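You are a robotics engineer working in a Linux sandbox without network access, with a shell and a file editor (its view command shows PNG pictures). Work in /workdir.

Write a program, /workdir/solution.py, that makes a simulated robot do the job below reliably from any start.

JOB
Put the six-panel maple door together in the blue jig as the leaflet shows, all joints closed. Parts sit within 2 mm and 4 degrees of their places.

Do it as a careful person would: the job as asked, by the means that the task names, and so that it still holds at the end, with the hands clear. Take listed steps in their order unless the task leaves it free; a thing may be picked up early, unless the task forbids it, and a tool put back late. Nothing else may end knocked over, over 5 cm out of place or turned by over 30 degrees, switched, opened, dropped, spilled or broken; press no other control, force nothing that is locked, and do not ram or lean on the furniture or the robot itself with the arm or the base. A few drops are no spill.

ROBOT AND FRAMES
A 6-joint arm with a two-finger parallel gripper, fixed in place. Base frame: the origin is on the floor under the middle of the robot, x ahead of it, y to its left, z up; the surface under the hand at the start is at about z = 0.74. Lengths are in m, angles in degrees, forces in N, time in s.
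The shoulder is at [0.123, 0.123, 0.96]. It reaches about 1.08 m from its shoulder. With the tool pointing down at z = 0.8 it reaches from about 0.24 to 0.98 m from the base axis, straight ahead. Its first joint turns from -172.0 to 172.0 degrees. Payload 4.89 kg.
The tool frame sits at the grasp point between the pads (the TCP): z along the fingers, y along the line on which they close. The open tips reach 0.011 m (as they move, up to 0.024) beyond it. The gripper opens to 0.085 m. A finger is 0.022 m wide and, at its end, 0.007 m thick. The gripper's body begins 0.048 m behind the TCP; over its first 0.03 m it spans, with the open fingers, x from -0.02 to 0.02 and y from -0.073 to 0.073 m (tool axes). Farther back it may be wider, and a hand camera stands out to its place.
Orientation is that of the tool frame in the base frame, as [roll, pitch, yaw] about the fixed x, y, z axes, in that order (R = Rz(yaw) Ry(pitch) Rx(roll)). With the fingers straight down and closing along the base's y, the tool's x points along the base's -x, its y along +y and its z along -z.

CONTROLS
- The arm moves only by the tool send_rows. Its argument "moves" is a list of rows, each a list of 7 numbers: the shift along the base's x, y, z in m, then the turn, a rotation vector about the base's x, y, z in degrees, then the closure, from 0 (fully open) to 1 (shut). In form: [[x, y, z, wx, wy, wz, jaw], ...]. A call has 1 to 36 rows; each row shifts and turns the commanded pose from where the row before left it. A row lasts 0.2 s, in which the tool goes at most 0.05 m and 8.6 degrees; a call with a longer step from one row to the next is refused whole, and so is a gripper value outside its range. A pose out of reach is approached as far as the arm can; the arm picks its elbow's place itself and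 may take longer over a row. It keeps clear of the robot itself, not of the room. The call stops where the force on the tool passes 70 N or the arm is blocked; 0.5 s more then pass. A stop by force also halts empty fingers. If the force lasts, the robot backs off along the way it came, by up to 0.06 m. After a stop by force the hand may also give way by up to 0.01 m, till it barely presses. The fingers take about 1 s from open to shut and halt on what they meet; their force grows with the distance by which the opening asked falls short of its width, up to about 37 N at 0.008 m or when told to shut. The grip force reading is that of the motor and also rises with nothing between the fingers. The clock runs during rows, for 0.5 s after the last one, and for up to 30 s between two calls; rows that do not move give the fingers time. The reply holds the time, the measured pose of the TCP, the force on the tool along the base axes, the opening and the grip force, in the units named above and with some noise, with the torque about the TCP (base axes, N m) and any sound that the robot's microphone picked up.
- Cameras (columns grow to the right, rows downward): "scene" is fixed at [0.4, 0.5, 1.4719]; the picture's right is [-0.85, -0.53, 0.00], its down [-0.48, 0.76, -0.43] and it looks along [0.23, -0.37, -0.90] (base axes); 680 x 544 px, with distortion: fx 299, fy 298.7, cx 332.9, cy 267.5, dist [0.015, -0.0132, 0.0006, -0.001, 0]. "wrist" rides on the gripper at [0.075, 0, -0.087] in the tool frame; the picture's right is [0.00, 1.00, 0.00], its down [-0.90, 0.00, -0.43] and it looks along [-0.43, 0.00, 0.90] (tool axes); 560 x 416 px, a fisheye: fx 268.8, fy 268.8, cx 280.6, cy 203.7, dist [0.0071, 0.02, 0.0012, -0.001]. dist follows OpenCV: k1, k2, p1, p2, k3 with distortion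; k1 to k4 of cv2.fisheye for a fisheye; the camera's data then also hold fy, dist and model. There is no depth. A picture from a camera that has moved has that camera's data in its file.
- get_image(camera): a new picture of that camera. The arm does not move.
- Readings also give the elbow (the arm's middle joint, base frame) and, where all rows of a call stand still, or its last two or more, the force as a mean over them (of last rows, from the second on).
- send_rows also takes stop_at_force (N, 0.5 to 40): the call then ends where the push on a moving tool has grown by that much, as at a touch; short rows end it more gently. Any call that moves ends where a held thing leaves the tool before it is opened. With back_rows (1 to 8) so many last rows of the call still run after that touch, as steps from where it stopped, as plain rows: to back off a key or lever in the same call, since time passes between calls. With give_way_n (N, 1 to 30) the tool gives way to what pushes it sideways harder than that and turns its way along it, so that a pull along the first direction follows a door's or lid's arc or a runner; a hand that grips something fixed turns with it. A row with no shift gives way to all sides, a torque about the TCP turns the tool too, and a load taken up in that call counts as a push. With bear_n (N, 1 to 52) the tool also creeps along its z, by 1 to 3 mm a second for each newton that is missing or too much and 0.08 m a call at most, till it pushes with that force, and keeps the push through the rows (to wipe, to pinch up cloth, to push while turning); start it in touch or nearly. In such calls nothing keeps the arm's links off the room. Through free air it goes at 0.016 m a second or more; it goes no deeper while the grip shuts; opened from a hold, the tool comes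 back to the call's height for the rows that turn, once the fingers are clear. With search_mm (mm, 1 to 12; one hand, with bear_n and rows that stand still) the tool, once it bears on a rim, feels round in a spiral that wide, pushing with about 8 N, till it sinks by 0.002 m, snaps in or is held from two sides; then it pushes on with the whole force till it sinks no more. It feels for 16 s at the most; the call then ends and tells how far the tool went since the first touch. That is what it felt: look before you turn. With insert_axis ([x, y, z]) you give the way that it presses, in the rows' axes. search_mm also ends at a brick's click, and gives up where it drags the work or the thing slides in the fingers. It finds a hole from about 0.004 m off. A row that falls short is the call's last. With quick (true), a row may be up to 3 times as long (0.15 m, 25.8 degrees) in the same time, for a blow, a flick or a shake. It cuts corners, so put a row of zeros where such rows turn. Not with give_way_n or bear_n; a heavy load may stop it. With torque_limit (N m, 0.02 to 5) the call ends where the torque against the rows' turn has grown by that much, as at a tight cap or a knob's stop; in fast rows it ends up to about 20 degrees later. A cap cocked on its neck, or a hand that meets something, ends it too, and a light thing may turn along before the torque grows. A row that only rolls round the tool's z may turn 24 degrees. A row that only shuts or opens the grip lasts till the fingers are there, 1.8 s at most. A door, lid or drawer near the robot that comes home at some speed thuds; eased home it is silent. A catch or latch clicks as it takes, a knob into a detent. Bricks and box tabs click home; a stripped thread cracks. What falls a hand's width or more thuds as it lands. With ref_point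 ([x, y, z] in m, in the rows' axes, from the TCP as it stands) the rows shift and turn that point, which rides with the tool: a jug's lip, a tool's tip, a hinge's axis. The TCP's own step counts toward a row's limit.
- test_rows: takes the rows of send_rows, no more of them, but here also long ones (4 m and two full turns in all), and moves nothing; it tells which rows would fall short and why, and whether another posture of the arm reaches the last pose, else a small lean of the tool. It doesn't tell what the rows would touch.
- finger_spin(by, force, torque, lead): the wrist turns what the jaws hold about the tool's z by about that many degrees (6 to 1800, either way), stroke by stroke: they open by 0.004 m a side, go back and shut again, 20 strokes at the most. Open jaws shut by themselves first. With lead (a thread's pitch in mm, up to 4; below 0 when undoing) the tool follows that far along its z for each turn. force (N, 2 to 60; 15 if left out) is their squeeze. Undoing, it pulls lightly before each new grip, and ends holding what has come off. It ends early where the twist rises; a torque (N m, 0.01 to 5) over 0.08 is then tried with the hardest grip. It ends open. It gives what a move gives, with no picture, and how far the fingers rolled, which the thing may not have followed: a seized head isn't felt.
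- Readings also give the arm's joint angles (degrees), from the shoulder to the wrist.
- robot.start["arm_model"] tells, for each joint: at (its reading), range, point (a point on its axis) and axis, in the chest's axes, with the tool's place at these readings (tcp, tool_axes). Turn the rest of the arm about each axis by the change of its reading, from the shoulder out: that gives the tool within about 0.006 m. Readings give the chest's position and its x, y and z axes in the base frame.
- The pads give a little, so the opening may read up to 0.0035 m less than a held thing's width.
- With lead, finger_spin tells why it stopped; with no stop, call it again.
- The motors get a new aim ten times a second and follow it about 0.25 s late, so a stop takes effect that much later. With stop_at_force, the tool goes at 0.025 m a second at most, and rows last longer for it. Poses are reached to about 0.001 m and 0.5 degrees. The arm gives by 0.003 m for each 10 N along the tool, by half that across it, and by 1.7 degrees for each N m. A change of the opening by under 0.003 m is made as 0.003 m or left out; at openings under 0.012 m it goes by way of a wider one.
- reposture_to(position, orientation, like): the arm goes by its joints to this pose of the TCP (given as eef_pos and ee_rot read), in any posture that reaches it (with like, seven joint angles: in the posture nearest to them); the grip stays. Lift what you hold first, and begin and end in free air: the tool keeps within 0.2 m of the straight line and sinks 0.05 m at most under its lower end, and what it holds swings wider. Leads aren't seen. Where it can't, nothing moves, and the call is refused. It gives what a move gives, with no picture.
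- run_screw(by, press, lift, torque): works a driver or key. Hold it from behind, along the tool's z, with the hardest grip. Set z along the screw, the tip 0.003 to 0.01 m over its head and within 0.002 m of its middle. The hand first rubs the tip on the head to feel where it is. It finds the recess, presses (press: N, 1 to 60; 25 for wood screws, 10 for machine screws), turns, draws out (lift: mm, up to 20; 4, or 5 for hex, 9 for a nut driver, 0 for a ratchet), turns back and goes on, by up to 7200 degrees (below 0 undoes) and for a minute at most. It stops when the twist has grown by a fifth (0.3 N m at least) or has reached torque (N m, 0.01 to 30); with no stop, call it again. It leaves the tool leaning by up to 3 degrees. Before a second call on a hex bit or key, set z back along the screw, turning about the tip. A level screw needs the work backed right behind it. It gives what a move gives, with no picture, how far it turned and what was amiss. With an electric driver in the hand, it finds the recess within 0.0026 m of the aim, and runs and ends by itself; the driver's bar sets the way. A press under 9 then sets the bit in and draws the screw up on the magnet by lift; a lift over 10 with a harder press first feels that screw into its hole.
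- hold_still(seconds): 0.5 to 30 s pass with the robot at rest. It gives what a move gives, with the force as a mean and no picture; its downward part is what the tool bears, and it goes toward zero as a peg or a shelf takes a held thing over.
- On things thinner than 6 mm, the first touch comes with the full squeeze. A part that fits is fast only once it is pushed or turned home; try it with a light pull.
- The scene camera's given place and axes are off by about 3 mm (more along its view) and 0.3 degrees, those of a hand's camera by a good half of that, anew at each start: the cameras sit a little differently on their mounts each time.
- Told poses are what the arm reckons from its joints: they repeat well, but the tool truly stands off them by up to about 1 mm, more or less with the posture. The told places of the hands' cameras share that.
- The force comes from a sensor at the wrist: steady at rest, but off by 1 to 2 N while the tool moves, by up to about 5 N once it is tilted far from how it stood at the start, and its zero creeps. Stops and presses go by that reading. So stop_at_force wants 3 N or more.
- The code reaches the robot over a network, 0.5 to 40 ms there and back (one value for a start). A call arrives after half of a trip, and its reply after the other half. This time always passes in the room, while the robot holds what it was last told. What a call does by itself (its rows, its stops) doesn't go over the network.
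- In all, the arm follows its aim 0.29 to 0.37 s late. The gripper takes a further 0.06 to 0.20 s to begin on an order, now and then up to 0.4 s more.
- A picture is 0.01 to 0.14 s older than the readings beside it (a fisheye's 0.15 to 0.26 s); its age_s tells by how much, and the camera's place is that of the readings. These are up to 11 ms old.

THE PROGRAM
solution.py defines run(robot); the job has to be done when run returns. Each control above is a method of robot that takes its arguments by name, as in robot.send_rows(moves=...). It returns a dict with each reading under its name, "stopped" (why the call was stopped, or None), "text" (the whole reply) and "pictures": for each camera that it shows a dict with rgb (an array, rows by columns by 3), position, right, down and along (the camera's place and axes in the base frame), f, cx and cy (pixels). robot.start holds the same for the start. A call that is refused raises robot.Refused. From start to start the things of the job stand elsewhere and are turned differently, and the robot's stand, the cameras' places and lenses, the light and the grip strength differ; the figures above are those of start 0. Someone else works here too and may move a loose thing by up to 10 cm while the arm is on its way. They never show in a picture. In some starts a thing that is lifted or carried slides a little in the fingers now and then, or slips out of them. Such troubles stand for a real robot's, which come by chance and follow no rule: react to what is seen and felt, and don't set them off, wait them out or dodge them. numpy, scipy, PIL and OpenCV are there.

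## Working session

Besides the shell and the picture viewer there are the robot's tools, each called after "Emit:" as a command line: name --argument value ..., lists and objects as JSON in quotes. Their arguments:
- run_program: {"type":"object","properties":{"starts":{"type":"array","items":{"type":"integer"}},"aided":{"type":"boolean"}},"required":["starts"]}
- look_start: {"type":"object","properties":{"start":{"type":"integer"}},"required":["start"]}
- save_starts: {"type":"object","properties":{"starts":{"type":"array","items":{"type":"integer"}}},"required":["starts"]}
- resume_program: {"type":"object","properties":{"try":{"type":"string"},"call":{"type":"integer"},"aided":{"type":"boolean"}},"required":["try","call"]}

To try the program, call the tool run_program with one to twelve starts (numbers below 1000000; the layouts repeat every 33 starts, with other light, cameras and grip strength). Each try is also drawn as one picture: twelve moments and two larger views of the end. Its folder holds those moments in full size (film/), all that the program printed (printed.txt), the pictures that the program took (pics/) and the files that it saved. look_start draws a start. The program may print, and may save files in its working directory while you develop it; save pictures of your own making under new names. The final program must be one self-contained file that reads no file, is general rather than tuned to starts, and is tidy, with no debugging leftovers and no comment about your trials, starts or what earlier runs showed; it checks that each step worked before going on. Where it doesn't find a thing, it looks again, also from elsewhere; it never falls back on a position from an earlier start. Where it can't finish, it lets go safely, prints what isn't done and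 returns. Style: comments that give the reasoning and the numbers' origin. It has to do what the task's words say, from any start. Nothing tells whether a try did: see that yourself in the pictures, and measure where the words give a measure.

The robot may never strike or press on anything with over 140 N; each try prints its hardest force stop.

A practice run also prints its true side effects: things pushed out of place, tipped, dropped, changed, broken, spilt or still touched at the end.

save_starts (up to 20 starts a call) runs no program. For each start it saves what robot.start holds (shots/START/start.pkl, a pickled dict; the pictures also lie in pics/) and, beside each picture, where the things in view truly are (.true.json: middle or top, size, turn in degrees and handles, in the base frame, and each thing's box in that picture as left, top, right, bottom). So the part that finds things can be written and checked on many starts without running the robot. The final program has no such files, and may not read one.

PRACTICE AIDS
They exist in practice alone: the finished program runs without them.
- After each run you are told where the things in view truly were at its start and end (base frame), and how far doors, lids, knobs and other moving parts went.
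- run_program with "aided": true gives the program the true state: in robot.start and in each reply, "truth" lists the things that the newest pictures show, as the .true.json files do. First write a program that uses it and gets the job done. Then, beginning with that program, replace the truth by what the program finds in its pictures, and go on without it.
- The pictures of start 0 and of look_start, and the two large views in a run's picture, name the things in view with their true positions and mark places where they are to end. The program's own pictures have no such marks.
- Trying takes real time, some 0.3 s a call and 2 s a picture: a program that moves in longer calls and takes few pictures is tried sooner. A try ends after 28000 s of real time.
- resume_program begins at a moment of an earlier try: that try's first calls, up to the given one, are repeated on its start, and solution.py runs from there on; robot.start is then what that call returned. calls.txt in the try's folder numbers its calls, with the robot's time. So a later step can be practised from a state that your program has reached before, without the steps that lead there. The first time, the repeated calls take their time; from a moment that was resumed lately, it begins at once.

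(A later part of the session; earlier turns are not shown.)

```bash
cd /workdir && cat src/f_cell.py src/g_find.py
```

```text
# ---------------------------------------------------------------- the arm among the things on the bench

class Part:
    def __init__(self, shape, T, level=True, strayed=False):
        self.shape, self.T = shape, T
        self.level = level                          # it rests squarely on the bench or in the holder
        self.strayed = strayed                      # it has been moved or has fallen
        self.fitted = False                         # it is in its place in the door
        self.known = shape.kind in ("muntin", "panel")      # it is clear which faces are grooved
        self.grooved = [None, None]                 # what its two narrow faces have shown

    def blocks(self, T=None):
        return blocks(self.shape.hull, self.T if T is None else T)


class Cell:
    """What is known of the bench, and the looks and free moves that rest on it."""

    def __init__(self, robot):
        self.arm = Arm(robot)
        self.bench = 0.74           # the task's figure, refined on the jig
        self.mount = np.eye(4)      # the wrist camera's true pose in its told one
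        self.jig = None
        self.parts = []
        self.white, self.holder = [], []        # blocks round the leaflet and the can, and round the panel holder
        self.unsure = []                        # blocks round where a missing part may stand out
        self.ground = None                      # corners of a region that is sure to be bench
        self.last_seen = None                   # where a part that is missing last was
        self.held, self.hold = None, None       # the part in the fingers, and its pose in the tool frame
        self.rng = np.random.default_rng(0)

    def look(self):
        """A wrist picture with the gripper masked out. The arm must have come to rest."""
        view = View(self.arm.robot.get_image(camera="wrist")["pictures"]["wrist"])
        view.T, view.tool = view.told @ self.mount, view.told @ inv(CAMERA)
        hand = np.zeros(view.valid.shape, np.uint8)
        for points in hand_outline(self.arm.width):
            cv2.fillConvexPoly(hand, cv2.convexHull(view.project(apply(view.tool, points)).astype(np.int32)), 1)
        view.valid[cv2.dilate(hand, np.ones((9, 9))) > 0] = 0
        if self.held:
            self.held.T = view.tool @ self.hold
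        return view

    def others(self, part):
        """Shapes and poses of what may hide a part."""
        return [(p.shape, p.T) for p in [*self.parts, self.jig] if p and p is not part]

    def slab(self):
        """A block for the bench, larger than the arm's reach."""
        return blocks([(0.3, 1.5), (-1.0, 1.2), (0, self.bench)], np.eye(4))

    def obstacles(self, *without):
        """Blocks round everything but the load: first the bench, then what stands on it."""
        parts = [p.blocks() for p in [*self.parts, self.jig] if p and p is not self.held and p not in without]
        return np.vstack([self.slab(), *self.white, *self.holder, *self.unsure, *parts])

    def outside(self, points):
        """How far points lie outside the region that is sure to be bench; below zero inside it."""
        outward = unit((np.roll(self.ground, -1, 0) - self.ground)[:, ::-1] * [1, -1])
        return (points[..., :2] @ outward.T - (self.ground * outward).sum(1)).max(-1)

    def body(self, q, T=None, width=None, load=True):
        """Blocks of the arm and the hand, and of what it holds."""
        T = self.arm.chain(q)[0] if T is None else T
        rows = [self.arm.links(q), blocks(hand_boxes(self.arm.width if width is None else width), T)]
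        return np.vstack(rows + [self.held.blocks(T @ self.hold)] if load and self.held else rows)

    def room(self, T, width=None, things=None, load=True):
        """The gap that arm, hand and load would have at a tool pose; far below zero if out of reach."""
        q = self.arm.solve(T)
        return -1.0 if q is None else clearance(self.body(q, T, width, load), self.obstacles() if things is None else things)

    def raised(self, T, q, up, back):
        """Joint angles near q for their pose T moved up and toward the arm's foot, farther back if out of reach."""
        inward = unit((self.arm.points[0] - T[:3, 3]) * [1, 1, 0])
        for more in np.arange(0, 0.2, 0.02):
            moved = self.arm.solve(shift(*(up * Z + (back + more) * inward)) @ T, q)
            if moved is not None:
                return moved
        return q

    def route(self, goal):
        """Rows of joint angles to a pose that keep clear of everything, or None."""
        arm, things = self.arm, self.obstacles()
        first, last = self.raised(arm.T, arm.q, 0, 0), arm.solve(goal)
        if last is None:
            return None
        ends = [(T, clearance(self.body(q), things) - 2 * MM) for T, q in ((arm.T, first), (goal, last))]

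        # A load goes the straight way; an even turn of the joints would swing it out over the door.
        point = self.hold[:3, 3] if self.held else None

        def free(a, b):
            for q in arm.swing(a, b, point):
                if q is None:
                    return False
                T = arm.chain(q)[0]
                # 25 mm on the way covers the arm's lag; near the ends, what the ends themselves have.
                need = min(0.025, *(gap + 0.15 * apart(T, end)[0] for end, gap in ends))
                if clearance(self.body(q, T), things, 0.03) < need:
                    return False
            return True
        if free(first, last):
            return list(arm.swing(first, last, point))
        detours = [(0, 0), (0.05, 0), (0.1, 0), (0.05, 0.1), (0.17, 0), (0.12, 0.12), (0, 0.1), (0.25, 0.05), (0.2, 0.22)]
        vias = [[q for q in (self.raised(T, end, *d) for d in detours) if free(end, q)]
                for T, end in ((arm.T, first), (goal, last))]
        for i, j in sorted(itertools.product(*(range(len(v)) for v in vias)), key=sum):
            if free(vias[0][i], vias[1][j]):
                stations = first, vias[0][i], vias[1][j], last
                return [q for a, b in zip(stations, stations[1:]) for q in arm.swing(a, b, point)]
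        return None

    def withdraw(self, *ways):
        """Backs the hand straight out of a tight spot, by the roomiest of some ways."""
        arm, things, options = self.arm, self.obstacles(), []
        for back in ways or (Z, -arm.T[:3, 2], unit(Z - arm.T[:3, 2])):
            poses, gaps = [], []
            for way in np.r_[0.005, 0.012, np.arange(0.022, 0.2, 0.014)]:
                T = shift(*back * way) @ arm.aim
                gap = self.room(T, things=things)
                if gap == -1 or (way > 0.05 and gaps[-1] > 0.022):
                    break
                poses.append(T)
                gaps.append(gap)
            if poses:
                options.append((min(*gaps, 3 * MM) + min(gaps[-1], 0.022) / 10, poses))
        if options:
            arm.send(max(options, key=lambda option: option[0])[1], still=1)

    def travel(self, goal):
        """Takes the tool through free air to a pose and lets it come to rest."""
        rows = self.route(goal)
        if rows is None:
            self.withdraw()
            rows = self.route(goal)
        if rows is None:
            raise Trouble("no free way for the arm")
        if not self.arm.follow(rows):
            raise Trouble(f"the arm was stopped: {self.arm.stopped}")
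        self.arm.settle()

    def calibrate(self, views):
        """Fits the jig's pose and the camera's mount together: only the true mount suits all the views."""
        v, start = np.zeros(12), self.jig.T
        # The task gives the mount to about 2 mm and 0.2 degrees; the jig is flat on the bench.
        prior = np.r_[spread(2, 2, 2, 0.25, 0.25, 0.25), spread(5, 5, 1, 0.05, 0.05, 1)]

        def set_up(v):
            self.mount, self.jig.T = motion(v[:6]), start @ motion(v[6:])
            for view in views:
                view.T = view.told @ self.mount
        for reach in (6, 4, 2.5, 1.5, 1.25):
            lines = [Outline(view, JIG, self.jig.T, self.others(self.jig), within=0.33) for view in views]
            for line in lines:
                line.measure(reach)

            def misfit(v):
                set_up(v)
                return np.concatenate([line.misfit(self.jig.T) for line in lines])
            v = least_squares(misfit, np.concatenate([line.weight for line in lines]), v, prior, reach)
            set_up(v)
        self.bench = self.jig.T[2, 3]


# ---------------------------------------------------------------- finding things

class Rest:
    """A way in which a shape stands, and the level rectangle that then shows from above (mm)."""

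    def __init__(self, shape, attitude, top, length, width, least):
        self.shape, self.attitude, self.least = shape, attitude, least
        self.top, self.length, self.width = top * MM, length * MM, width * MM
        self.middle = 0.0 if shape is JIG else self.top - np.abs(attitude[2, :3]) @ shape.half


UPRIGHT, ON_SIDE = np.eye(4), turn(X, 90)
RAIL_FLAT = turn(Z, 90) @ ON_SIDE
JIG_REST = Rest(JIG, UPRIGHT, 11.1, 549.4, 89, 25)
IN_HOLDER = Rest(PANEL, UPRIGHT, 91.4, 118.6, 5.7, 36)
RESTS = [Rest(STILE, turn(X, 180), 45, 480, 19, 22), Rest(MIDDLE_RAIL, RAIL_FLAT, 19, 160, 45, 20), IN_HOLDER,
         Rest(MUNTIN, UPRIGHT, 30, 99.2, 19, 15)]
NEEDED = {"stile": 2, "rail": 4, "muntin": 3, "panel": 6}


def facing(target, distance, slant, yaw):
    """The tool pose whose camera sees a point `slant` degrees off the vertical, from the side `yaw`.

    The point then lies 10 degrees off the fingers' direction, amid the picture's unhidden part.
    """
    T = pointing_down(yaw, 10 - slant)
    eye = target - distance * (T @ turn(Y, -10))[:3, 2]
    return shift(*(eye - T[:3, :3] @ CAMERA[:3, 3])) @ T


def is_grooved(view, part, face, others):
    """Whether a narrow face has a groove, or None if the picture doesn't settle it."""
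    half = part.shape.half
    line = face * half + np.linspace(-0.65, 0.65, 21)[:, None] * half * (half == half.max())
    # The middle and the two lips; seen from the side, a groove is darkest just under its upper lip.
    across = np.array([-5.2, 0, 5.2, -7.5, 7.5]) + 0.6 * part.T[2, 1]
    points = apply(part.T, line[:, None] + across[:, None] * MM * Y)
    uv = view.project(points)
    good = view.shows(uv).all(1) & (unit(view.eye - points[:, 1]) @ (part.T[:3, :3] @ face) > 0.5)
    for shape, T in others:
        good &= ~shape.hides(T, view.eye, points.reshape(-1, 3)).reshape(points.shape[:2]).any(1)
    if good.sum() < 7 or np.median(np.linalg.norm(uv[good, 0] - uv[good, 2], axis=1)) < 7:     # pixels
        return None
    light = sample(view.smooth, uv[good]).sum(-1) + 1
    # A plain face is evenly shaded; a groove is a fifth darker than its lips or more.
    ratio = np.median(2 * light[:, 1] / (light[:, 0] + light[:, 2]))
    return None if 0.85 < ratio < 0.92 else bool(ratio < 0.9)


class Bench(Cell):
    """Finds the jig, and the parts as they are laid out."""

    def loose(self, kind):
        return [p for p in self.parts if p.shape.kind == kind and not p.fitted]

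    def missing(self):
        return [kind for kind, count in NEEDED.items() if sum(p.shape.kind == kind for p in self.parts) < count]

    def forget(self, part):
        """Takes a part off the list; the search for it will begin where it was."""
        self.parts.remove(part)
        self.last_seen = part.T[:3, 3]

    def look_at(self, target, choices):
        """A picture of a point from the first of some (distance, slant, yaw) that the arm can take."""
        for choice in choices:
            goal = facing(target, *choice)
            if self.room(goal) > 0.012 and self.route(goal) is not None:
                self.travel(goal)
                return self.look()
        return None

    def overlook(self, target, distance=0.38):
        """A picture of the bench round a point, from as steeply above as the arm reaches."""
        toward = heading(self.arm.points[0] - target)
        return self.look_at(target, [(distance + more, slant, yaw) for more in (0, 0.1) for slant in (12, 22, 32, 42, 50)
                                     for yaw in (180, toward)])

    def rest_fit(self, part, view, slack=0.0):
        """Fits a resting part, which stays level. It may be up to `slack` from where it is thought to be."""
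        T, others = part.T, self.others(part)
        up = np.abs(T[2, :3]) > 0.7
        if slack:
            ranges = {axis: span(slack, 1.5 * MM) for axis in np.flatnonzero(~up)}
            ranges[3 + up.argmax()] = span(4.0, 1.5) * MM / part.shape.half.max()
            T = best_shift(view, part.shape, T, ranges, others)
        prior = np.r_[np.where(up, 0.5, 5) * MM, np.where(up, 3, 0.05) * DEG]
        fit = Fit([view], part.shape, T, prior, others, reach=4.0)
        twist = numbers(fit.T @ inv(T))[5] / DEG
        fit.T = pose((turn(Z, twist) @ T)[:3, :3], (*fit.T[:2, 3], T[2, 3]))
        return fit

    def confirm(self, part, view, slack=6 * MM):
        """Whether the picture shows a resting part about where it is thought to be; refines its pose."""
        if part.level:
            fit = self.rest_fit(part, view)
            if fit.support < 0.85 and slack:
                fit = max(fit, self.rest_fit(part, view, slack), key=lambda f: f.support * f.count)
            # Less proof is needed for a part that is known already: a short edge may be hard to see.
            there = fit.support > 0.6 or (part in self.parts and fit.support > 0.4 and fit.score > 0.55)
        else:
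            fit = Fit([view], part.shape, part.T, spread(0.4, 0.4, 0.4, 0.4, 0.4, 0.4), self.others(part), sides=True)
            there = fit.score > 0.35
        if there and fit.count > 20:
            part.T = fit.T
            return True
        return False

    def candidates(self, view, rest, near, radius):
        """Parts that a picture may show in one way of standing, with their scores."""
        found = find_rectangles(view, self.bench + rest.top, rest.length, rest.width, rest.shape.colour,
                                near, radius, rest.least)
        return [(score, view, Part(rest.shape, T @ shift(0, 0, rest.middle - rest.top) @ rest.attitude))
                for score, T in found[:8]]

    def detect(self, views, near=None, radius=0.3, rests=RESTS):
        """Adds the missing parts that the pictures show."""
        for rest in rests:
            if rest.shape.kind not in self.missing():
                continue
            found = [c for view in views for c in self.candidates(view, rest, view.middle(self.bench) if near is None else near, radius)]
            for score, view, part in sorted(found, key=lambda c: -c[0]):
                taken = np.vstack([p.blocks() for p in [*self.parts, self.jig]])
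                if rest.shape.kind not in self.missing() or clearance(part.blocks(), taken) < -2 * MM:
                    continue
                # One rim of a grooved face and the lit side below it can pass for the whole face.
                if self.confirm(part, view, 14 * MM) and clearance(part.blocks(), taken) > -2 * MM:
                    self.parts.append(part)
                    self.note_grooves(part, views)
                    if rest is IN_HOLDER:       # its share of the holder, which is 90 mm wide and 24 high
                        self.holder.append(blocks([(-0.046, 0.046), (-0.021, 0.021), (-0.05, -0.025)], part.T))

    def note_grooves(self, part, views):
        """Reads the narrow faces of a stile or rail; once its grooves are clear, turns the model to suit."""
        if part.known:
            return
        faces, grooved = (Z, -Z) if part.shape is STILE else (X, -X), part.grooved
        for view, index in itertools.product(views, (0, 1)):
            if grooved[index] is None:
                grooved[index] = is_grooved(view, part, faces[index], self.others(part))
        settled = [p.shape for p in self.parts if p.known]
        one_groove = part.shape is STILE or False in grooved or settled.count(MIDDLE_RAIL) == 2
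        if one_groove and grooved != [None, None]:
            part.known = True
            if grooved[0] is False or (grooved[0] is None and grooved[1]):
                part.T = part.T @ turn(X if part.shape is STILE else Z, 180)
            if part.shape is MIDDLE_RAIL:
                part.shape = END_RAIL
        elif part.shape is MIDDLE_RAIL and (grooved == [True, True] or settled.count(END_RAIL) == 2):
            part.known = True

    def identify(self, kind):
        """Looks at the narrow faces of stiles or rails until it is clear where their grooves are."""
        # The outer rails and the faces toward the robot come first: that is the least way to go.
        parts = self.loose(kind)
        parts.sort(key=lambda p, all_parts=tuple(parts): -sum(apart(p.T, other.T)[0] for other in all_parts))
        for slant, side, part in itertools.product((50, 42), (1, -1), parts):
            self.note_grooves(part, [])
            normal = part.T[:3, 2 if kind == "stile" else 0]
            sign = side * np.sign(normal @ (self.arm.points[0] - part.T[:3, 3]))
            level = abs(normal[2]) > 0.5
            if part.known or (not level and part.grooved[int(sign < 0)] is not None):
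                continue
            view = self.overlook(part.T[:3, 3], 0.25) if level else self.look_at(
                part.T[:3, 3], [(0.2, slant - less, heading(sign * normal) + swerve)
                                for swerve in (0, 25, -25, 45, -45) for less in (0, 12)])
            if view:
                if not self.confirm(part, view):
                    self.forget(part)
                    raise Trouble(f"a {kind} is not where it was")
                self.note_grooves(part, [view])
        for part in parts:
            self.note_grooves(part, [])

    def find_jig(self):
        """Finds the jig, then calibrates the camera on it with the hand turned four ways."""
        for y, x in itertools.product((0.17, -0.15, 0.5), (0.72, 0.9)):
            view = self.overlook(np.array([x, y, self.bench]), 0.42)
            for _, _, jig in self.candidates(view, JIG_REST, (x, y), 0.25)[:2] if view else []:
                if self.confirm(jig, view, 0):
                    break
            else:
                continue
            # The door's frame: x along the jig, y toward the robot.
            jig.T = jig.T @ turn(Z, 0 if jig.T[:3, 1] @ jig.T[:3, 3] < 0 else 180)
            self.jig = jig
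            break
        else:
            raise Trouble("the jig is not to be seen")
        views = [view]
        for x, y, yaw, tilt in ((170, 10, 90, 0), (-170, -10, 90, -45), (-170, -20, 90, 0), (-170, 0, 0, 0), (-150, 0, 180, 0)):
            goal = self.jig.T @ shift(x * MM, y * MM, 0.135) @ pointing_down(yaw, tilt)
            if self.room(goal) > 0.02:
                self.travel(goal)
                views.append(self.look())
        self.calibrate(views)
        return views

    def tour(self, stray=0.0):
        """Pictures of the whole bench, which reaches 0.7 m to each side of the jig and 0.4 m behind it.

        The places may `stray` by chance, so that a second tour doesn't miss what the first one did.
        """
        for place in ((-0.45, 0.13), (-0.45, -0.12), (-0.1, -0.18), (0.0, 0.16), (0.43, 0.14), (0.4, -0.06)):
            view = self.overlook(apply(self.jig.T, (*place + self.rng.uniform(-stray, stray, 2), 0)))
            if view:
                yield view

    def fence(self, views):
        """Marks the white things behind the jig, the leaflet's board and the can, as room to keep off."""
        grid = np.dstack(np.meshgrid(np.arange(-0.67, 0.67, 0.005), np.arange(-0.41, 0.15, 0.005), 0.0))
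        points, blues = apply(self.jig.T, grid), []
        for view in views:
            uv, rays = view.project(points), unit(points - view.eye)
            bare = np.isinf(cast([p.blocks() for p in self.parts], view.eye, rays))       # wood in a glare is white, too
            blue = np.log(sample(view.smooth, uv) + 2) @ [-1, 0, 1]
            blues.append(np.ma.masked_where(~(view.shows(uv) & bare & (rays[..., 2] < -0.45)), blue))
        blue = np.ma.median(np.ma.stack(blues), 0)
        # In the logarithm of blue over red, maple is 0.1 above the bench, white 0.35 and the blue things 0.7.
        white = np.abs((blue - np.ma.median(blue)).filled(0) - 0.4) < 0.18
        mask = cv2.morphologyEx((white & (grid[..., 1] < -0.06)).astype(np.uint8), cv2.MORPH_OPEN, np.ones((3, 3)))
        count, labels = cv2.connectedComponents(cv2.morphologyEx(mask, cv2.MORPH_CLOSE, np.ones((7, 7))))
        for blob in (grid[labels == i, :2] for i in range(1, count)):
            if len(blob) > 1000:
                # The board stands on the longest edge that faces the robot. It leans back, and is 0.3 m high.
                corners = cv2.approxPolyDP(cv2.convexHull(blob.astype(np.float32)), 0.008, True)[:, 0]
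                a, b = max(zip(np.roll(corners, -1, 0), corners), key=lambda ends: (ends[1] - ends[0])[0])
                T = self.jig.T @ shift(*a) @ turn(Z, heading(b - a)) @ turn(X, 25)
                self.white.append(blocks([(-0.025, np.linalg.norm(b - a) + 0.025), (-0.2, 0.008), (0, 0.32)], T))
            elif len(blob) > 100:
                x, y = blob[blob[:, 1].argmax()]
                self.white.append(blocks([(x - 0.08, x + 0.07), (y - 0.13, y + 0.03), (0, 0.14)], self.jig.T))
```

```bash
cd /workdir && cat src/g_strays.py src/h_plan.py
```

```text
class Scout(Bench):
    """Keeps track of the parts, and finds those that have been moved or have fallen, however they lie."""

    def survey(self):
        self.parts, self.white, self.holder = [], [], []
        self.find_jig()
        views = list(self.tour())
        self.detect(views)
        self.fence(views)
        # Whatever lies between things that stand on the bench is bench, too.
        corners = [apply(p.T, p.shape.points)[:, :2] for p in [*self.parts, self.jig]]
        self.ground = cv2.convexHull(np.vstack(corners).astype(np.float32))[:, 0].astype(float)

    def review(self, view):
        """Refines the loose parts that a picture shows well, and forgets those that aren't there."""
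        for part in [p for p in self.parts if not p.fitted]:
            whole = len(Outline(view, part.shape, part.T).uv)
            shown = len(Outline(view, part.shape, part.T, self.others(part), within=0.48).uv)
            if shown > max(40, 0.7 * whole) and not self.confirm(part, view):
                self.parts.remove(part)

    def laid_down(self, shape, T):
        """The pose squarely on the bench that is nearest to a given one."""
        axis = np.abs(T[2, :3]).argmax()
        up = T[:3, axis] * np.sign(T[2, axis])
        tilt = turn(unit(np.cross(up, Z)), np.arccos(min(up[2], 1)) / DEG)
        return pose((tilt @ T)[:3, :3], (*T[:2, 3], self.bench + shape.half[axis]))

    def locate(self, views, points):
        """The missing part that accounts for the stray wood among some points, or None."""
        if len(views) < 3:
            return None
        rng, backdrops = self.rng, [Backdrop(view, self) for view in views]
        solids = np.vstack([self.slab(), *[blocks(p.shape.boxes, p.T) for p in [*self.parts, self.jig]]])

        def judged(shape, T):
            """The pose refined on the edges, with its merit."""
            for _ in range(2):
                fit = Fit(views, shape, T, spread(3, 3, 3, 4, 3, 3), self.others(None), sides=True, reach=4.0)
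                T = fit.T
            cover = sum(backdrop.cover(shape, T[None, :3, :3], T[None, :3, 3])[0] for backdrop in backdrops)
            # It can't cut into things, and it is unlikely to float.
            possible = fit.count > 60 and cover > 0 and clearance(blocks(shape.boxes, T), solids) > -3 * MM
            floats = clearance(blocks(shape.hull, T), np.vstack([solids, *self.holder])) > 4 * MM
            return possible * np.sqrt(abs(cover)) * (fit.score - 0.2 - 0.15 * floats), fit.score, shape, T
        found = []
        for shape in [rest.shape for rest in RESTS if rest.shape.kind in self.missing()]:
            evidence = np.array([backdrop.evidence(shape, points) for backdrop in backdrops])
            seeds = points[np.argsort(-np.minimum(evidence, 3 * evidence).sum(0))[:1000]]
            starts = []
            for T in silhouette_poses(backdrops, shape, seeds, self.bench, rng):
                # Blur makes wood look larger than it is, and so nearer.
                for start in (T, lifted(T, -4 * MM), self.laid_down(shape, T)):
                    if all(np.abs(apply(start, shape.points) - apply(other, shape.points)).max() > 2 * MM for other in starts):
                        starts.append(start)
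            found += [judged(shape, T) for T in starts]
        best = max(found, key=lambda option: option[0])
        # Outlines say least about the roll round a part's length and the place along it: try others.
        for size in np.geomspace(1, 0.3, 60):
            _, _, shape, T = best
            T = T @ turn(shape.length, rng.normal() * 30 * size) @ shift(*rng.normal(size=3) * (shape.half / 12 + 3 * MM) * size)
            best = max(best, judged(shape, T), key=lambda option: option[0])
        merit, score, shape, T = best
        if merit <= 0 or score < 0.45 or self.outside(T[:3, 3]) > 0.12:
            return None
        square = self.laid_down(shape, T)
        level = np.abs(apply(square, shape.points) - apply(T, shape.points)).max() < 2.5 * MM
        part = Part(shape, square if level else T, level, strayed=True)
        self.note_grooves(part, views)
        return part

    def circle(self, target, distance, slants=(35, 25, 45, 15)):
        """Up to four pictures of a point, from sides that are well apart and from which nothing hides it."""
        toward, taken = heading(self.arm.points[0] - target), []
        for turned in (0, 60, 120, -60, -120, 180, 90, -90, 30, -30, 150, -150):
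            choices = [(way, slant, toward + turned) for slant in slants for way in (distance, distance + 0.08)]
            choices = [choice for choice in choices if not any(
                shape.hides(T, (facing(target, *choice) @ CAMERA)[:3, 3], target[None])[0] for shape, T in self.others(None))]
            if len(taken) < 4 and all(abs((turned - other + 180) % 360 - 180) > 45 for other in taken):
                view = self.look_at(target, choices)
                if view:
                    taken.append(turned)
                    yield view

    def hunt(self, view, tried):
        """Takes a closer look at the stray wood in a picture. `tried` holds the places looked at in vain."""
        while self.missing():
            blobs = [blob for blob in Backdrop(view, self).blobs(2e-4)      # a tenth of a muntin's top
                     if all(np.linalg.norm(blob.mean(0) - place) > 0.04 for place in tried)]
            if not blobs:
                return
            blobs.sort(key=lambda blob: self.outside(blob.mean(0)) > 0.04)      # that far out it may be the floor
            middle = blobs[0].mean(0)
            target = middle + unit(view.eye - middle) * 0.025
            views = [view, *self.circle(target, 0.36 if "stile" in self.missing() else 0.26)]
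            for close in views[1:]:
                self.review(close)
            spots = self.rng.choice(blobs[0], 20000)
            part = self.locate(views, spots + unit(view.eye - spots) * self.rng.uniform(0, 0.4, (len(spots), 1)) ** 2)
            if part:
                self.parts.append(part)
            else:
                tried.append(middle)

    def search_door(self):
        """If a part went missing over the door, gives the door a wide berth and looks whether it is on it."""
        x, y, z = apply(inv(self.jig.T), self.last_seen)
        top = max(apply(p.T, p.shape.points)[:, 2].max() for p in [*self.parts, self.jig] if p.fitted or p is self.jig) - self.bench
        if abs(x) > 0.3 or abs(y) > 0.08 or z < 0.07:
            return
        self.unsure = [blocks([(-0.28, 0.28), (-0.05, 0.05), (0, max(top + 0.12, 0.25))], self.jig.T)]
        self.withdraw()
        views = list(self.circle(apply(self.jig.T, (x, 0, top + 0.01)), 0.3, (50, 40, 30)))
        half = 0.24 if "stile" in self.missing() else 0.1
        part = self.locate(views, apply(self.jig.T, self.rng.uniform((x - half, -0.03, 0.04), (x + half, 0.03, z + 0.05), (20000, 3))))
        if part and part.T[2, 3] > self.bench + 0.075:      # one that is lower is seen better from nearer
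            self.parts.append(part)

    def search_bench(self):
        """Looks where a part last was, then on the whole bench, then behind the door."""
        first = [] if self.last_seen is None else [self.overlook(np.r_[self.last_seen[:2], self.bench], 0.34)]
        behind = (view for x in (-0.15, 0.15) for view in self.circle(apply(self.jig.T, (x, -0.07, 0.02)), 0.34))
        tried = []
        for view in filter(None, itertools.chain(first, self.tour(0.07), behind)):
            self.review(view)
            if len(self.parts) < sum(NEEDED.values()) - 2:      # too many to tell apart by their outlines
                self.detect([view])
            self.hunt(view, tried)
            if not self.missing():
                return

    def search(self):
        """Looks for any parts that are missing."""
        try:
            if self.missing() and self.last_seen is not None:
                self.search_door()
            if self.missing():
                self.search_bench()
        finally:
            self.unsure = []


# ---------------------------------------------------------------- the door, and ways to hold its parts

HOVER = 0.06        # the hand's height over a grasp for the last look at the part
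ABOVE = 0.025       # a part's height over the door when it arrives there


class Slot:
    """A part's place in the door, in mm from the jig's origin.

    `catches` are the heights above that place at which the part's lower edge has to find its way
    into something. `attitudes` are the turns of the shape that are right there. Where the hand can't
    go all the way, the part is let go between the heights `release`, where grooves guide it already.
    """

    def __init__(self, name, shape, x, z, catches, attitudes, release):
        self.name, self.shape, self.attitudes = name, shape, attitudes
        self.at, self.catches, self.release = shift(x * MM, 0, z * MM), np.array(catches) * MM, np.array(release) * MM
        # Down to this height a part passes between two rails, and it is its length that may not fit.
        self.lengthwise = self.catches[-3] if shape in (PANEL, MUNTIN) else np.inf
        self.part, self.attitude = None, None       # what stands there, and which way round


SAME, OVER, END_FOR_END, ABOUT = ANY_WAY = np.eye(4), turn(X, 180), turn(Y, 180), turn(Z, 180)


def leaflet():
    """The leaflet's steps, each a list of places. The heights add up from the jig's plate at 12.1 mm."""
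    bays = -145, 0, 145
    return [[Slot("lower stile", STILE, 0, 34.6, [25.4], [SAME, ABOUT], (0, 12))],
            [Slot("right end rail", END_RAIL, -217.5, 137.1, [24, 14], [SAME, OVER], (0, 9)),      # grooves face inward
             *[Slot("middle rail", MIDDLE_RAIL, x, 137.1, [24, 14], ANY_WAY, (0, 9)) for x in (-72.5, 72.5)],
             Slot("left end rail", END_RAIL, 217.5, 137.1, [24, 14], [ABOUT, END_FOR_END], (0, 9))],
            [Slot("lower panel", PANEL, x, 88.8, [194, 170, 10], ANY_WAY, (7, 135)) for x in bays],
            [Slot("muntin", MUNTIN, x, 136.3, [119.8, 95.8, 86.5, 9.3], ANY_WAY, (0, 72)) for x in bays],
            [Slot("upper panel", PANEL, x, 183.9, [99, 75, 9.3], ANY_WAY, (0, 48)) for x in bays],
            [Slot("top stile", STILE, 0, 239.6, [24, 14, 8.6], [OVER, END_FOR_END], (0, 12))]]


def finger_drop(width, tilt):
    """How far the lowest corner of a finger lies below the TCP when the hand tilts."""
    return finger_tip(width) * np.cos(tilt * DEG) + 0.011 * abs(np.sin(tilt * DEG))


def fingers_at(x, z, width, tilt):
    """The hand, closing along y, with its finger tips at x and their lowest corner at z."""
    return shift(x - finger_tip(0) * np.sin(tilt * DEG), 0, z + finger_drop(width, tilt)) @ pointing_down(0, tilt)


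@functools.cache
def grasps(shape):
    """Poses of the hand on a part in the door (door's axes, from the part's middle), with costs."""
    found = []
    if shape.kind == "rail":
        # A rail is taken lying flat with the hand tilted along it, and stood up by a quarter turn: the
        # hand then leans toward the robot, and its camera sees the lower tenon.
        for lean, up in itertools.product((45, 37, 53, 30, 60, 70), (20, 0, 40, 60)):
            depth = -7 * MM + finger_drop(0.045, 90 - lean)         # the tips stay 2.5 mm off the bench
            found.append((abs(lean - 45) / 15 + abs(up - 20) / 30, shift(0, depth, up * MM) @ pointing_down(90, -lean)))
        return sorted(found, key=lambda grasp: grasp[0])
    # The others are taken by their faces from above. Deep between the rails the hand must tilt to
    # get its camera clear of them. A stile is heavy enough to swivel unless held in the middle.
    tilts = (0, 10, 15, 22, 30, 40, 55, -10, -20, -30, -40, -55)
    offsets = (0,) if shape is STILE else (0, 10, 20, 28, 36, -10, -20, -30)
    for yaw, tilt, offset, depth in itertools.product((0, 180), tilts, offsets, (25, 19, 14)):
        tool = fingers_at(offset * MM, shape.half[2] - depth * MM, 2 * shape.half[1], tilt)
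        found.append((abs(tilt) / 20 + abs(offset) / 25 + (25 - depth) / 10, turn(Z, yaw) @ tool))
    # One that has fallen flat is taken across its width, and the hand then faces the door. The tips
    # stay off the bench, and under a stile they stay in front of the panels.
    fronts = {"panel": [(0, 4.5)], "stile": [(0, 5)],
              "muntin": itertools.product((0, 20, -20, 35, -35), (16, 10))}[shape.kind]
    for yaw, (tilt, depth), offset in itertools.product((0, 180), fronts, (0,) if shape is STILE else (0, 15, -15)):
        tool = fingers_at(offset * MM, shape.half[1] - depth * MM, 2 * shape.half[2], tilt)
        found.append((3 + abs(tilt) / 20 + abs(offset) / 25 + (depth == 10), turn(X, -90) @ turn(Z, yaw) @ tool))
    return sorted(found, key=lambda grasp: grasp[0])


def thickness(shape, grip):
    """A shape's size between the pads, for a pose of the tool in its frame."""
    return 2 * shape.half @ np.abs(grip[:3, 1])


def loosened(width, tool):
    """The opening at which a part is let go: 7 mm a side, but only 2 mm if it lies on a finger."""
    return min(OPEN, width + (0.014 if abs(tool[2, 1]) < 0.5 else 0.004))


def upward(tool):
    """The steepest way along the pads, by which they come to a part and leave it."""
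    return unit(Z - tool[2, 1] * tool[:3, 1])


def from_above(tool):
    return tool[2, 2] < -0.3 and abs(tool[2, 1]) < 0.75


def shapes_attitudes(shape):
    """The four ways in which a shape can rest on a long face, lying along x."""
    return [turn(X, roll) @ turn(Y, 90 * (shape.kind == "rail")) for roll in (0, 90, 180, 270)]


class Plan:
    """One way to take a part: the opening, and the tool's pose in the part's frame before the fingers
    shut (`grip`) and after (`square`). For a place in the door, also the part's attitude there."""

    def __init__(self, cost, part, opening, grip, square, slot=None, attitude=None):
        self.cost, self.part, self.opening, self.grip, self.square = cost, part, opening, grip, square
        self.slot, self.attitude = slot, attitude


class Planner(Scout):
    """Chooses how to take a part, and where to put one that can't go straight into the door."""

    def __init__(self, robot):
        super().__init__(robot)
        self.steps = leaflet()

    def strain(self, poses, width, things):
        """The cost of the hand's passing through some poses: low with room to spare; infinite if it can't."""
        gap, cost, slab = 0.01, 0.0, self.slab()
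        for T in poses:
            q = self.arm.solve(T)
            if q is None:
                return np.inf
            body = self.body(q, T, width, load=False)
            # The finger tips may come close to the bench; the links, known to 6 mm, may not.
            gap = min(gap, clearance(body, things, 0.01), 10 * clearance(body, slab, 0.01) - 0.005,
                      clearance(body[:5], slab, 0.016) - 0.006)
            if gap < 0.9 * MM:
                return np.inf
            # Near a straight elbow or the wrist's dead point, small moves of the tool are large ones of the joints.
            cost = max(cost, (28 * DEG - q[2]) / (10 * DEG), (0.5 - abs(np.sin(q[4]))) / 0.15,
                       (10 * DEG - self.arm.leeway(q)) / DEG)
        return cost + max(0.0, 7 * MM - gap) / (2 * MM)

    def way_in(self, part, grip, planned=()):
        """The cost of coming down on a part, and the opening that leaves most room."""
        tool, width = part.T @ grip, thickness(part.shape, grip)
        poses = [shift(*upward(tool) * way) @ tool for way in (0, 0.03, HOVER)]
        best, things = (np.inf, None), np.vstack([self.obstacles(part)[1:], *planned])
        if self.strain(poses[:1], min(width, OPEN), things) < np.inf:       # the tips go deeper as they shut
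            things = np.vstack([things, part.blocks()])
            for margin in (9, 7, 5, 3.5, 2.5):
                opening = min(OPEN, width + 2 * margin * MM)
                best = min(best, (self.strain(poses, opening, things), opening), key=lambda option: option[0])
                if best[0] == 0:
                    break
        return best

    def needs_regrip(self, slot, G):
        """Whether a grasp is the one across the lower stile's width: the hand can't face the jig so low."""
        return slot is self.steps[0][0] and abs(G[2, 1]) > 0.8

    def way_home(self, slot, G, things):
        """The cost of bringing a part to its place with a grasp; letting go early costs, too."""
        if self.needs_regrip(slot, G):
            return 0.0
        home = self.jig.T @ slot.at @ G
        width, best = loosened(thickness(slot.shape, G), G), np.inf
        for height in np.arange(slot.release[0], slot.release[1] - 2 * MM, 0.006):
            early = (height - slot.release[0]) / 0.02
            if early < best:
                heights = height, (height + slot.catches[0]) / 2, slot.catches[0] + ABOVE
                best = min(best, early + self.strain([lifted(home, up) for up in heights], width, things))
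        return best

    def choose(self, slot, part, planned=(), bound=np.inf):
        """The cheapest plan that takes a part straight to a place, or None.

        `planned` are blocks that will stand in the way by then.
        """
        things, best = np.vstack([self.obstacles(part)[1:], *planned]), None
        for cost, G in grasps(slot.shape):
            if cost >= bound:
                break
            home = None
            for attitude in slot.attitudes:
                grip = inv(attitude) @ G
                more, opening = self.way_in(part, grip, planned) if from_above(part.T @ grip) else (np.inf, None)
                if cost + more < bound:
                    home = self.way_home(slot, G, things) if home is None else home
                    if cost + more + home < bound:
                        best = Plan(cost + more + home, part, opening, grip, grip, slot, attitude)
                        bound = best.cost
        return best

    def grips(self, part):
        """Ways to get hold of a part as it lies: a cost, and the tool's pose before and after the fingers shut.

        Where room or reach is short, the hand may roll a little off square; the pads then turn the
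        part their way as they shut.
        """
        box = part.shape.hull[0, :, 1]
        for closing in np.eye(3)[2 * part.shape.half < 0.06]:
            if abs(part.T[2, :3] @ closing) > 0.75:
                continue
            up = unit(part.T[2, :3] * (1 - closing)) + 1e-9
            frame, width = pose(np.c_[np.cross(closing, up), closing, up]), 2 * box @ closing
            shares = (0,) if part.shape is STILE else (0, 0.3, -0.3, 0.6, -0.6, 0.85, -0.85)
            for x, depth in itertools.product(np.multiply(shares, np.abs(frame[:3, 0]) @ box), (0.025, 0.015)):
                ends = (np.array([-box, box]) - x * frame[:3, 0]) / up
                top, bottom = ends.max(0).min(), ends.min(0).max()
                for roll, tilt, yaw in itertools.product(span(30, 10), span(50, 12.5), (0, 180)):
                    square = shift(x, 0, max(top - depth, bottom)) @ turn(Z, yaw) @ fingers_at(0, 0, width, tilt)
                    grip = frame @ turn(X, roll) @ square
                    # The lower finger stays 3 mm off the bench.
                    tips = [(a * 0.011, b * (width / 2 + 0.016), finger_tip(width)) for a in (-1, 1) for b in (-1, 1)]
                    back = max(0, self.bench + 3 * MM - apply(part.T @ grip, tips)[:, 2].min()) / -min((part.T @ frame @ turn(X, roll) @ OVER)[2, 2], -0.3)
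                    held = min(depth, top - bottom) - back
                    if held > 0.009 and abs(roll) < 20 * (top - bottom) / width + 1:
                        square = shift(0, 0, back) @ square
                        cost = abs(roll) / 4 + abs(tilt) / 25 + abs(x) / 0.035 + (0.025 - held) / 0.012
                        yield cost, frame @ turn(X, roll) @ square, frame @ square

    def reach_for(self, part):
        """The cheapest plan to get hold of a part in any way, or None."""
        best = None
        for cost, grip, square in sorted(self.grips(part), key=lambda option: option[0]):
            if best and cost >= best.cost:
                break
            more, opening = self.way_in(part, grip)
            if cost + more < (best.cost if best else np.inf):
                best = Plan(cost + more, part, opening, grip, square)
        return best

    def resting(self, shape, point, attitude):
        """The pose of a shape over a point of the bench, with its lowest edge on it."""
        return shift(*point[:2], self.bench + np.abs(attitude[2, :3]) @ shape.hull[0, :, 1]) @ attitude

    def free_place(self, part, grip, slot, planned=()):
        """Where to let go of a part, held with a grip, so that it then goes straight to a place; or None.

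        If no way of standing it will do, it is let go leaning over, to fall flat.
        """
        shape, things = part.shape, np.vstack([self.obstacles(part)[1:], *planned])
        ends = np.outer([-1, 1], shape.half * shape.length)
        points = apply(self.jig.T, [(x, y, 0) for x in span(0.6, 0.025) for y in span(0.25, 0.025)])[:, :2]
        # The arm is at its best about 0.6 m from its foot; the shorter the way, the better.
        awkward = (np.abs(np.linalg.norm(points - self.arm.points[0, :2], axis=1) - 0.6) / 0.1
                   + np.linalg.norm(points - part.T[:2, 3], axis=1) / 0.2)
        options = []
        for lean, stand in itertools.product((0, 40, -40), shapes_attitudes(shape)):
            held, after = turn(X, lean) @ stand, turn(X, 90 * np.sign(lean)) @ stand
            on_edge = abs(stand[2, 1]) < 0.5
            if (from_above(held @ grip) and abs((stand @ grip)[2, 1]) < 0.1 and (on_edge if lean else shape is not PANEL)
                    and any(from_above(after @ inv(a) @ G) for a in slot.attitudes for _, G in grasps(slot.shape))):
                options.append((held, shift(0, -np.sign(lean) * 0.02) @ after))
        for (held, after), (need, bound) in itertools.product(options, ((0.035, 3.0), (0.02, 6.0), (0.012, 12.0))):
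            bound += 9 * (abs(after[2, 1]) > 0.5 and shape.kind != "rail")      # what a grasp across the width costs
            for point, yaw in itertools.product(points[np.argsort(awkward)[:400]], range(-180, 180, 30)):
                spin = turn(Z, yaw + heading(part.T[:3, :3] @ shape.length))
                there, then = (Part(shape, self.resting(shape, point, spin @ T)) for T in (held, after))
                if (self.outside(apply(then.T, ends)).max() < 0 and clearance(then.blocks(), things, 0.04) > need
                        and self.way_in(there, grip)[0] < 3 and self.choose(slot, then, planned, bound)):
                    return there.T
        return None

    def shoves(self, part):
        """Ways to move a part that can't be gripped with the shut fingers, the best first.

        Each is the finger tips' first place, their level way from there, and whether they press on
        the part's top (else they push its side).
        """
        things, box = self.obstacles(part)[1:], part.shape.hull[0, :, 1]
        corners = apply(part.T, list(itertools.product(*zip(-box, box))))
        top = np.abs(part.T[2, :3]).argmax()
        gap, foot = clearance(part.blocks(), things), self.arm.points[0]
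        if gap < -8 * MM:       # it stands in the holder or in a groove
            return []
        lengthwise = heading(np.cross(Z, part.T[:3, 1]) if abs(part.T[2, 1]) < 0.9 else part.T[:3, :3] @ part.shape.length)
        options = []
        for yaw, length in itertools.product(np.arange(0, 360, 15) + lengthwise, (0.05, 0.08, 0.12)):
            way = turn(Z, yaw)[:3, 0] * length
            gaps = [clearance(part.blocks(shift(*way * share) @ part.T), things, 0.07) for share in np.linspace(0, 1, 9)]
            if min(gaps) < min(gap, 0) - 2.5 * MM or self.outside(corners + way).max() > max(0, self.outside(corners).max()):
                continue
            # Room round the part counts, and not being at arm's length.
            merit = gaps[-1] - 0.1 * length - 0.5 * max(0, np.linalg.norm((part.T[:3, 3] + way - foot)[:2]) - 0.72)
            if abs(part.T[2, top]) > 0.8:
                for spot in itertools.product(*[(np.sign(part.T[2, a]),) if a == top else (0, 0.5, -0.5) for a in range(3)]):
                    options.append((merit - 0.004 * np.abs(spot).sum(), apply(part.T, box * spot), way, True))
            behind = part.T[:3, 3] + unit(way) * (((corners - part.T[:3, 3]) @ unit(way)).min() - 0.02)
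            behind[2] = max(min(part.T[2, 3] - 0.005, corners[:, 2].min() + 0.03), self.bench + 2 * MM)
            for aside in (0, 7 * MM, -7 * MM):      # the tips are wide enough to catch even a panel's edge so
                options.append((merit - 0.015 - abs(aside), behind + aside * np.cross(Z, unit(way)), way + unit(way) * 0.01, False))
        return [option[1:] for option in sorted(options, key=lambda option: -option[0])]

    def plan_shove(self, part, skip):
        """The hand's first pose, its way, and whether it presses on top; or None. The best few may be skipped."""
        things = self.obstacles(part)[1:]
        for point, way, on_top in self.shoves(part):
            best = np.inf, None
            for tilt, yaw in itertools.product((0, 20, -20, 35, -35, 50), heading(way) + np.arange(0, 360, 45)):
                lowest = turn(Z, yaw)[:3, 0] * 0.011 * np.sign(tilt) * np.cos(tilt * DEG) * on_top
                tool = shift(*point + lowest) @ turn(Z, yaw) @ fingers_at(0, 0, 0, tilt)
                if abs(tilt) / 25 < best[0]:
                    cost = abs(tilt) / 25 + self.strain([shift(*way * share) @ tool for share in (0, 1, 0.5)], 0, things)
                    if cost < best[0]:
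                        cost += self.strain([lifted(tool, up) for up in (0.008, 0.04)], 0, np.vstack([things, part.blocks()]))
                    best = min(best, (cost, tool), key=lambda option: option[0])
            if best[0] < 6:
                if not skip:
                    return best[1], way, on_top
                skip -= 1
        return None
```

```bash
cd /workdir && sed -n 1,260p src/i_job.py
```

```text
# ---------------------------------------------------------------- taking and setting down

class Handler(Planner):
    """Takes parts up, sets them down, and shoves those that it can't take."""

    def __init__(self, robot):
        super().__init__(robot)
        self.origin, self.first_hold = None, None       # where the held part lay, and how it first sat in the fingers
        self.fumbles, self.shoved = 0, 0                # failed grips, and shoves, since a part last came up

    def aim_with(self, goal, point, height):
        """Moves a point that rides with the tool to a height over its goal, and corrects by the readings.

        The arm lands up to a millimetre and half a degree off its aim, but it reads its pose far better.
        """
        arm = self.arm
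        arm.line(lifted(goal @ inv(point), height), still=2)
        for _ in range(2):
            error = (goal[:3, 3] - (arm.T @ point)[:3, 3]) * [1, 1, 0]
            if np.linalg.norm(error) > 0.6 * MM:
                arm.line(shift(*0.8 * error) @ arm.aim, still=2)

    def verify(self, part, view, expected):
        """Makes sure that a picture which shows a part's place shows the part there."""
        shown = len(Outline(view, part.shape, part.T, self.others(part), sides=not part.level).uv) > 40
        if shown and not self.confirm(part, view):
            self.forget(part)
            raise Trouble(f"a {part.shape.kind} is not where it was")
        way, angle = apart(expected, part.T)
        if way > 6 * MM or angle > 4:
            raise Trouble(f"a {part.shape.kind} has been moved")

    def straddle(self, tool):
        """Gets the fingers round a panel's width, which leaves them only 1 mm a side.

        The hand comes down rolled, with one finger 4 mm beside the panel and the other above it. The
        first pushes the panel along a little, and the second is then sure to clear it.
        """
        def leaning(side, gap=3 * MM, roll=6.0):
            tip = shift(0, side * OPEN / 2, finger_tip(OPEN))
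            return tool @ shift(0, side * gap) @ tip @ turn(X, side * roll) @ inv(tip)
        arm, up, things = self.arm, upward(tool), self.obstacles()[1:]
        side = max((-1, 1), key=lambda side: self.room(shift(*up * 0.008) @ leaning(side), things=things))
        arm.line(shift(*up * 0.009) @ leaning(side), step=0.008, still=2)
        arm.line(shift(*up * -0.003) @ leaning(side), step=0.0008, still=1, stop_at_force=3.5)
        height = (arm.T - leaning(side))[:3, 3] @ up
        if height > 3 * MM:         # it has come down on the panel
            return False
        ways = [leaning(side), leaning(side, -2.5 * MM), leaning(side, -2.5 * MM, 0)]
        return all(arm.line(shift(*up * (height + 0.8 * MM)) @ T, step=0.002, stop_at_force=10) for T in ways)

    def pick(self, plan):
        """Takes a resting part and lifts it clear of its neighbours."""
        arm, part, expected = self.arm, plan.part, plan.part.T
        width = thickness(part.shape, plan.square)

        def over(way):
            return shift(*upward(part.T @ plan.grip) * way) @ part.T @ plan.grip
        self.fumbles += 1
        view = self.overlook(part.T[:3, 3], 0.3) if part.shape is STILE else None
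        if view:            # only a look across a stile shows both its ends
            self.verify(part, view, expected)
        arm.grip(plan.opening)
        self.travel(over(HOVER))
        self.verify(part, self.look(), expected)
        arm.line(over(0.03), still=2)
        self.verify(part, self.look(), expected)
        reached = self.straddle(over(0)) if width > 0.08 else arm.line(over(0), step=0.004, still=1, stop_at_force=6)
        if reached:
            arm.grip(0)
        # The pads give by up to 3.5 mm.
        if not reached or not -3.5 * MM < arm.width - width < 1.5 * MM + plan.opening / 10:
            arm.grip(plan.opening)
            arm.line(over(HOVER), step=0.015, still=2)
            self.forget(part)
            raise Trouble(f"a {part.shape.kind} could not be gripped")
        # The pads centre the part and square it; along them it stays where it was.
        hold = inv(plan.square)
        hold[[0, 2], 3] += (inv(arm.T) @ part.T - inv(plan.grip))[[0, 2], 3]
        hold = turn(Y, numbers(inv(arm.T) @ part.T @ plan.grip)[4] / DEG) @ hold
        self.held, self.origin, self.hold, self.first_hold, arm.least_width = part, arm.T @ hold, hold, hold, width - 3.5 * MM
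        things = self.obstacles()[1:]
        up = max((Z, upward(arm.T)), key=lambda up: min(self.room(shift(*up * way) @ arm.T, things=things) for way in (0.02, HOVER)))
        self.carry([shift(*up * way) @ arm.aim for way in (0.003, 0.008, 0.015, 0.025, 0.04, HOVER)])
        self.fumbles = self.shoved = 0

    def carry(self, poses, **options):
        if not self.arm.send(poses, still=2, **options):
            raise Trouble(f"the arm was stopped: {self.arm.stopped}")

    def check_hold(self):
        """A picture in which the held part's pose in the fingers has been measured.

        It may have swivelled between the pads, or slid along them the way that gravity has pulled.
        """
        view, part = self.look(), self.held
        others, first = self.others(part), view.tool @ self.first_hold
        pulls = [heading(-T[2, 2::-2]) for T in (self.origin @ inv(self.first_hold), view.tool) if abs(T[2, 1]) < 0.95]
        pads, fan = view.tool @ shift(0, 0, 0.01) @ turn(Y, np.mean(pulls)), np.sin(np.ptp(pulls) / 2 * DEG)

        def fitted(start, *prior):
            return Fit([view], part.shape, start, np.r_[spread(*prior), 0.2], others, sides=True, frame=pads)

        def merit(fit):
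            across, _, down, _, swivel, _ = numbers(inv(pads) @ fit.T @ inv(first) @ pads) / spread(1, 1, 1, 1, 1, 1)
            return fit.evidence - (abs(down) + abs(swivel)) / 10 - max(0, abs(across) - 1.5 * fan * max(down, 0)) ** 2 / 4
        kept = fitted(part.T, 0.5, 0.3, 0.5, 0.4, 0.5, 0.4)
        ranges = {0: span(12 * MM * fan + MM, MM), 2: span(12 * MM, 1.5 * MM) + 9 * MM, 4: span(3 * DEG, 0.5 * DEG)}
        starts = [kept.T]
        for T, angle in itertools.product((first, kept.T), span(12, 6)):
            starts += best_shifts(view, part.shape, pads @ turn(Y, angle) @ inv(pads) @ T, ranges, 3, others, True, pads)
        slid = max((fitted(start, 0.6 + 3 * fan, 0.3, 3, 0.3, 3, 0.3) for start in starts), key=merit)
        part.T = (slid if merit(slid) > merit(kept) + 1 else kept).T
        self.hold = inv(view.tool) @ part.T
        return view

    def let_go(self):
        arm = self.arm
        arm.grip(loosened(arm.width, arm.T))
        self.held = None
        if abs(arm.T[2, 1]) > 0.5:      # a finger is under the part, and must slide out
            self.withdraw(-arm.T[:3, 2])
        else:
            self.withdraw()

    def set_down(self, T):
        """Sets the held part down by feel. Unless it then stands squarely, it has to be found again."""
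        arm, part = self.arm, self.held
        self.travel(lifted(T @ inv(self.hold), HOVER))
        self.check_hold()
        arm.line(lifted(T @ inv(self.hold), 0.015), step=0.01)
        arm.line(lifted(T @ inv(self.hold), -0.004), step=0.002, still=1, stop_at_force=5)
        part.T, part.strayed = T, True
        part.level = np.abs(T[2, :3]).max() > 0.9999 and abs((arm.T @ self.hold - T)[2, 3]) < 5 * MM
        self.let_go()
        if not part.level:
            self.forget(part)

    def put_back(self):
        """Empties the fingers after a mishap."""
        arm, part, least = self.arm, self.held, self.arm.least_width
        arm.grip(0)
        if arm.width > least:
            arm.least_width = least
            self.check_hold()
            self.withdraw(Z)        # its lower end may be in a groove
            self.set_down(self.origin)
        else:
            part.T, self.held = arm.T @ self.hold, None
            self.forget(part)
            self.withdraw()

    def move_over(self, part, slot, planned=()):
        """Moves a part on the bench to where it can go straight to a place. False if it can't be done."""
        plan = self.reach_for(part)
        there = self.free_place(part, plan.square, slot, planned) if plan else None
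        if there is None:
            return False
        self.pick(plan)
        self.set_down(there)
        return True

    def shove(self, part):
        """Drags or pushes a part toward open bench with the shut fingers; then it has to be found again."""
        arm, plan = self.arm, self.plan_shove(part, self.shoved * (self.shoved - 1))
        self.fumbles, self.shoved = 0, self.shoved + 1
        if plan is None:
            self.shoved = 0
            self.forget(part)
            raise Trouble(f"the hand can't get at a {part.shape.kind}")
        tool, way, on_top = plan
        arm.grip(0)
        self.travel(lifted(tool, 0.04))
        arm.line(lifted(tool, 0.012), step=0.01)
        arm.line(lifted(tool, -0.008 * on_top), step=0.0015, still=1, stop_at_force=4)
        if on_top:      # the tips grip wood better than the bench does
            arm.line(shift(*way) @ arm.aim, step=0.003, bear_n=4)
        else:
            arm.line(shift(*way + MM * Z) @ arm.aim, step=0.003, stop_at_force=10)
        arm.aim = arm.T
        self.withdraw()
        self.forget(part)


# ---------------------------------------------------------------- putting the door together

class Joiner(Handler):
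    def hosts(self, slot):
        """The places of the parts that guide a part into its own place."""
        if slot.shape.kind == "rail":
            return self.steps[0]
        return [rail for rail in self.steps[1] if rail.part and abs(rail.at[0, 3] - slot.at[0, 3]) < slot.shape.half[0] + 0.03]

    def target(self, slot, view=None):
        """Where a part belongs (door's axes), going by where its hosts really stand."""
        places, errors = [], []
        for host in self.hosts(slot):
            part = host.part
            if view:
                fit = Fit([view], part.shape, part.T, spread(0.7, 0.7, 0.2, 0.2, 0.1, 0.1), self.others(part), within=0.3)
                if fit.support > 0.5:
                    part.T = fit.T
            mouth = np.array([(slot if part.shape is STILE else host).at[0, 3], 0, host.at[2, 3] + part.shape.half[2]])
            places.append(mouth[0] - slot.at[0, 3])
            errors.append(apply(inv(self.jig.T) @ part.T @ inv(host.at @ host.attitude), mouth) - mouth)
        if not places:
            return self.jig.T @ slot.at
        dx, dy, _ = np.mean(errors, 0)
        slope = np.dot(places, np.array(errors)[:, 1]) / (np.dot(places, places) + 0.01)
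        return self.jig.T @ slot.at @ shift(dx, dy) @ turn(Z, slope / DEG)

    def lower(self, slot, home, floor, doubt):
        """Lowers the held part by feel, down to a height over its place. Returns the height it got to.

        It may hang lower in the fingers than is thought, by `doubt`.
        """
        arm, axes = self.arm, home[:3, :3].T
        free = [(arm.force, arm.torque)]        # what the sensor reads in free air

        def height(tool):
            return (tool @ self.hold)[2, 3] - home[2, 3]

        def go(to, step, limit):
            return arm.line(lifted(arm.aim, to - height(arm.aim)), step=step, still=2, stop_at_force=limit)

        last, stride, nudges = np.zeros(3), 0.0, 0
        while nudges < 14:
            now = height(arm.aim)
            ahead = slot.catches[slot.catches - doubt < now]
            if now < floor + 0.1 * MM or (not floor and not len(ahead)):
                break
            # Past a catch in small steps: 6 N on one end, which takes 2.5 mm, would swivel the part in the fingers.
            stopped = not go(max(floor, min(now - 2 * MM, ahead.max(initial=-1) + doubt)), 0.005, 7)
            force, torque = np.array([arm.force, arm.torque]) - np.mean(free, 0)
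            if height(arm.T) > slot.catches[0] and not stopped and np.linalg.norm(force) < 1.2:
                free.append((arm.force, arm.torque))
            push, foot = axes @ force, (arm.T @ self.hold)[:3, 3] - slot.shape.half[2] * Z
            twist = axes[1] @ (torque + np.cross(arm.T[:3, 3] - foot, force))
            if not (stopped or push[2] > 2.5 or (slot.shape is STILE and abs(twist) > 0.2)):
                continue
            # A lead-in pushes the right way. An end that lands on a flat shows by its torque.
            way = np.sign(push) * (np.abs(push) > 1.2) * [1, 1, 0]
            if abs(twist) > 0.08 and slot.lengthwise < height(arm.T) + 3 * MM:
                way[0] = np.sign(twist)
            if not way.any() or height(arm.T) < slot.catches[-1] - 2.5 * MM:
                return height(arm.T)
            # A muntin has 0.4 mm of play; longer strides follow only while the way stays the same.
            stride = min(stride + 0.2 * MM, 1.2 * MM) if way @ last > 0 else 0.5 * MM
            last, nudges = way, nudges + 1
            clear = lifted(arm.aim, height(arm.T) + 2 * MM - height(arm.aim))      # or the host would be dragged along
            arm.send([clear, clear, shift(*axes.T @ way * stride) @ clear], still=1)
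        # It is pressed home. If nothing stops it, it has missed the groove.
        if not floor and nudges < 14 and go(-11 * MM, 0.0015, 7):
            return np.inf
        return height(arm.T)

    def deepest(self, slot, goal):
        """The least height over its place at which the held part can be let go, for the hand's sake."""
```

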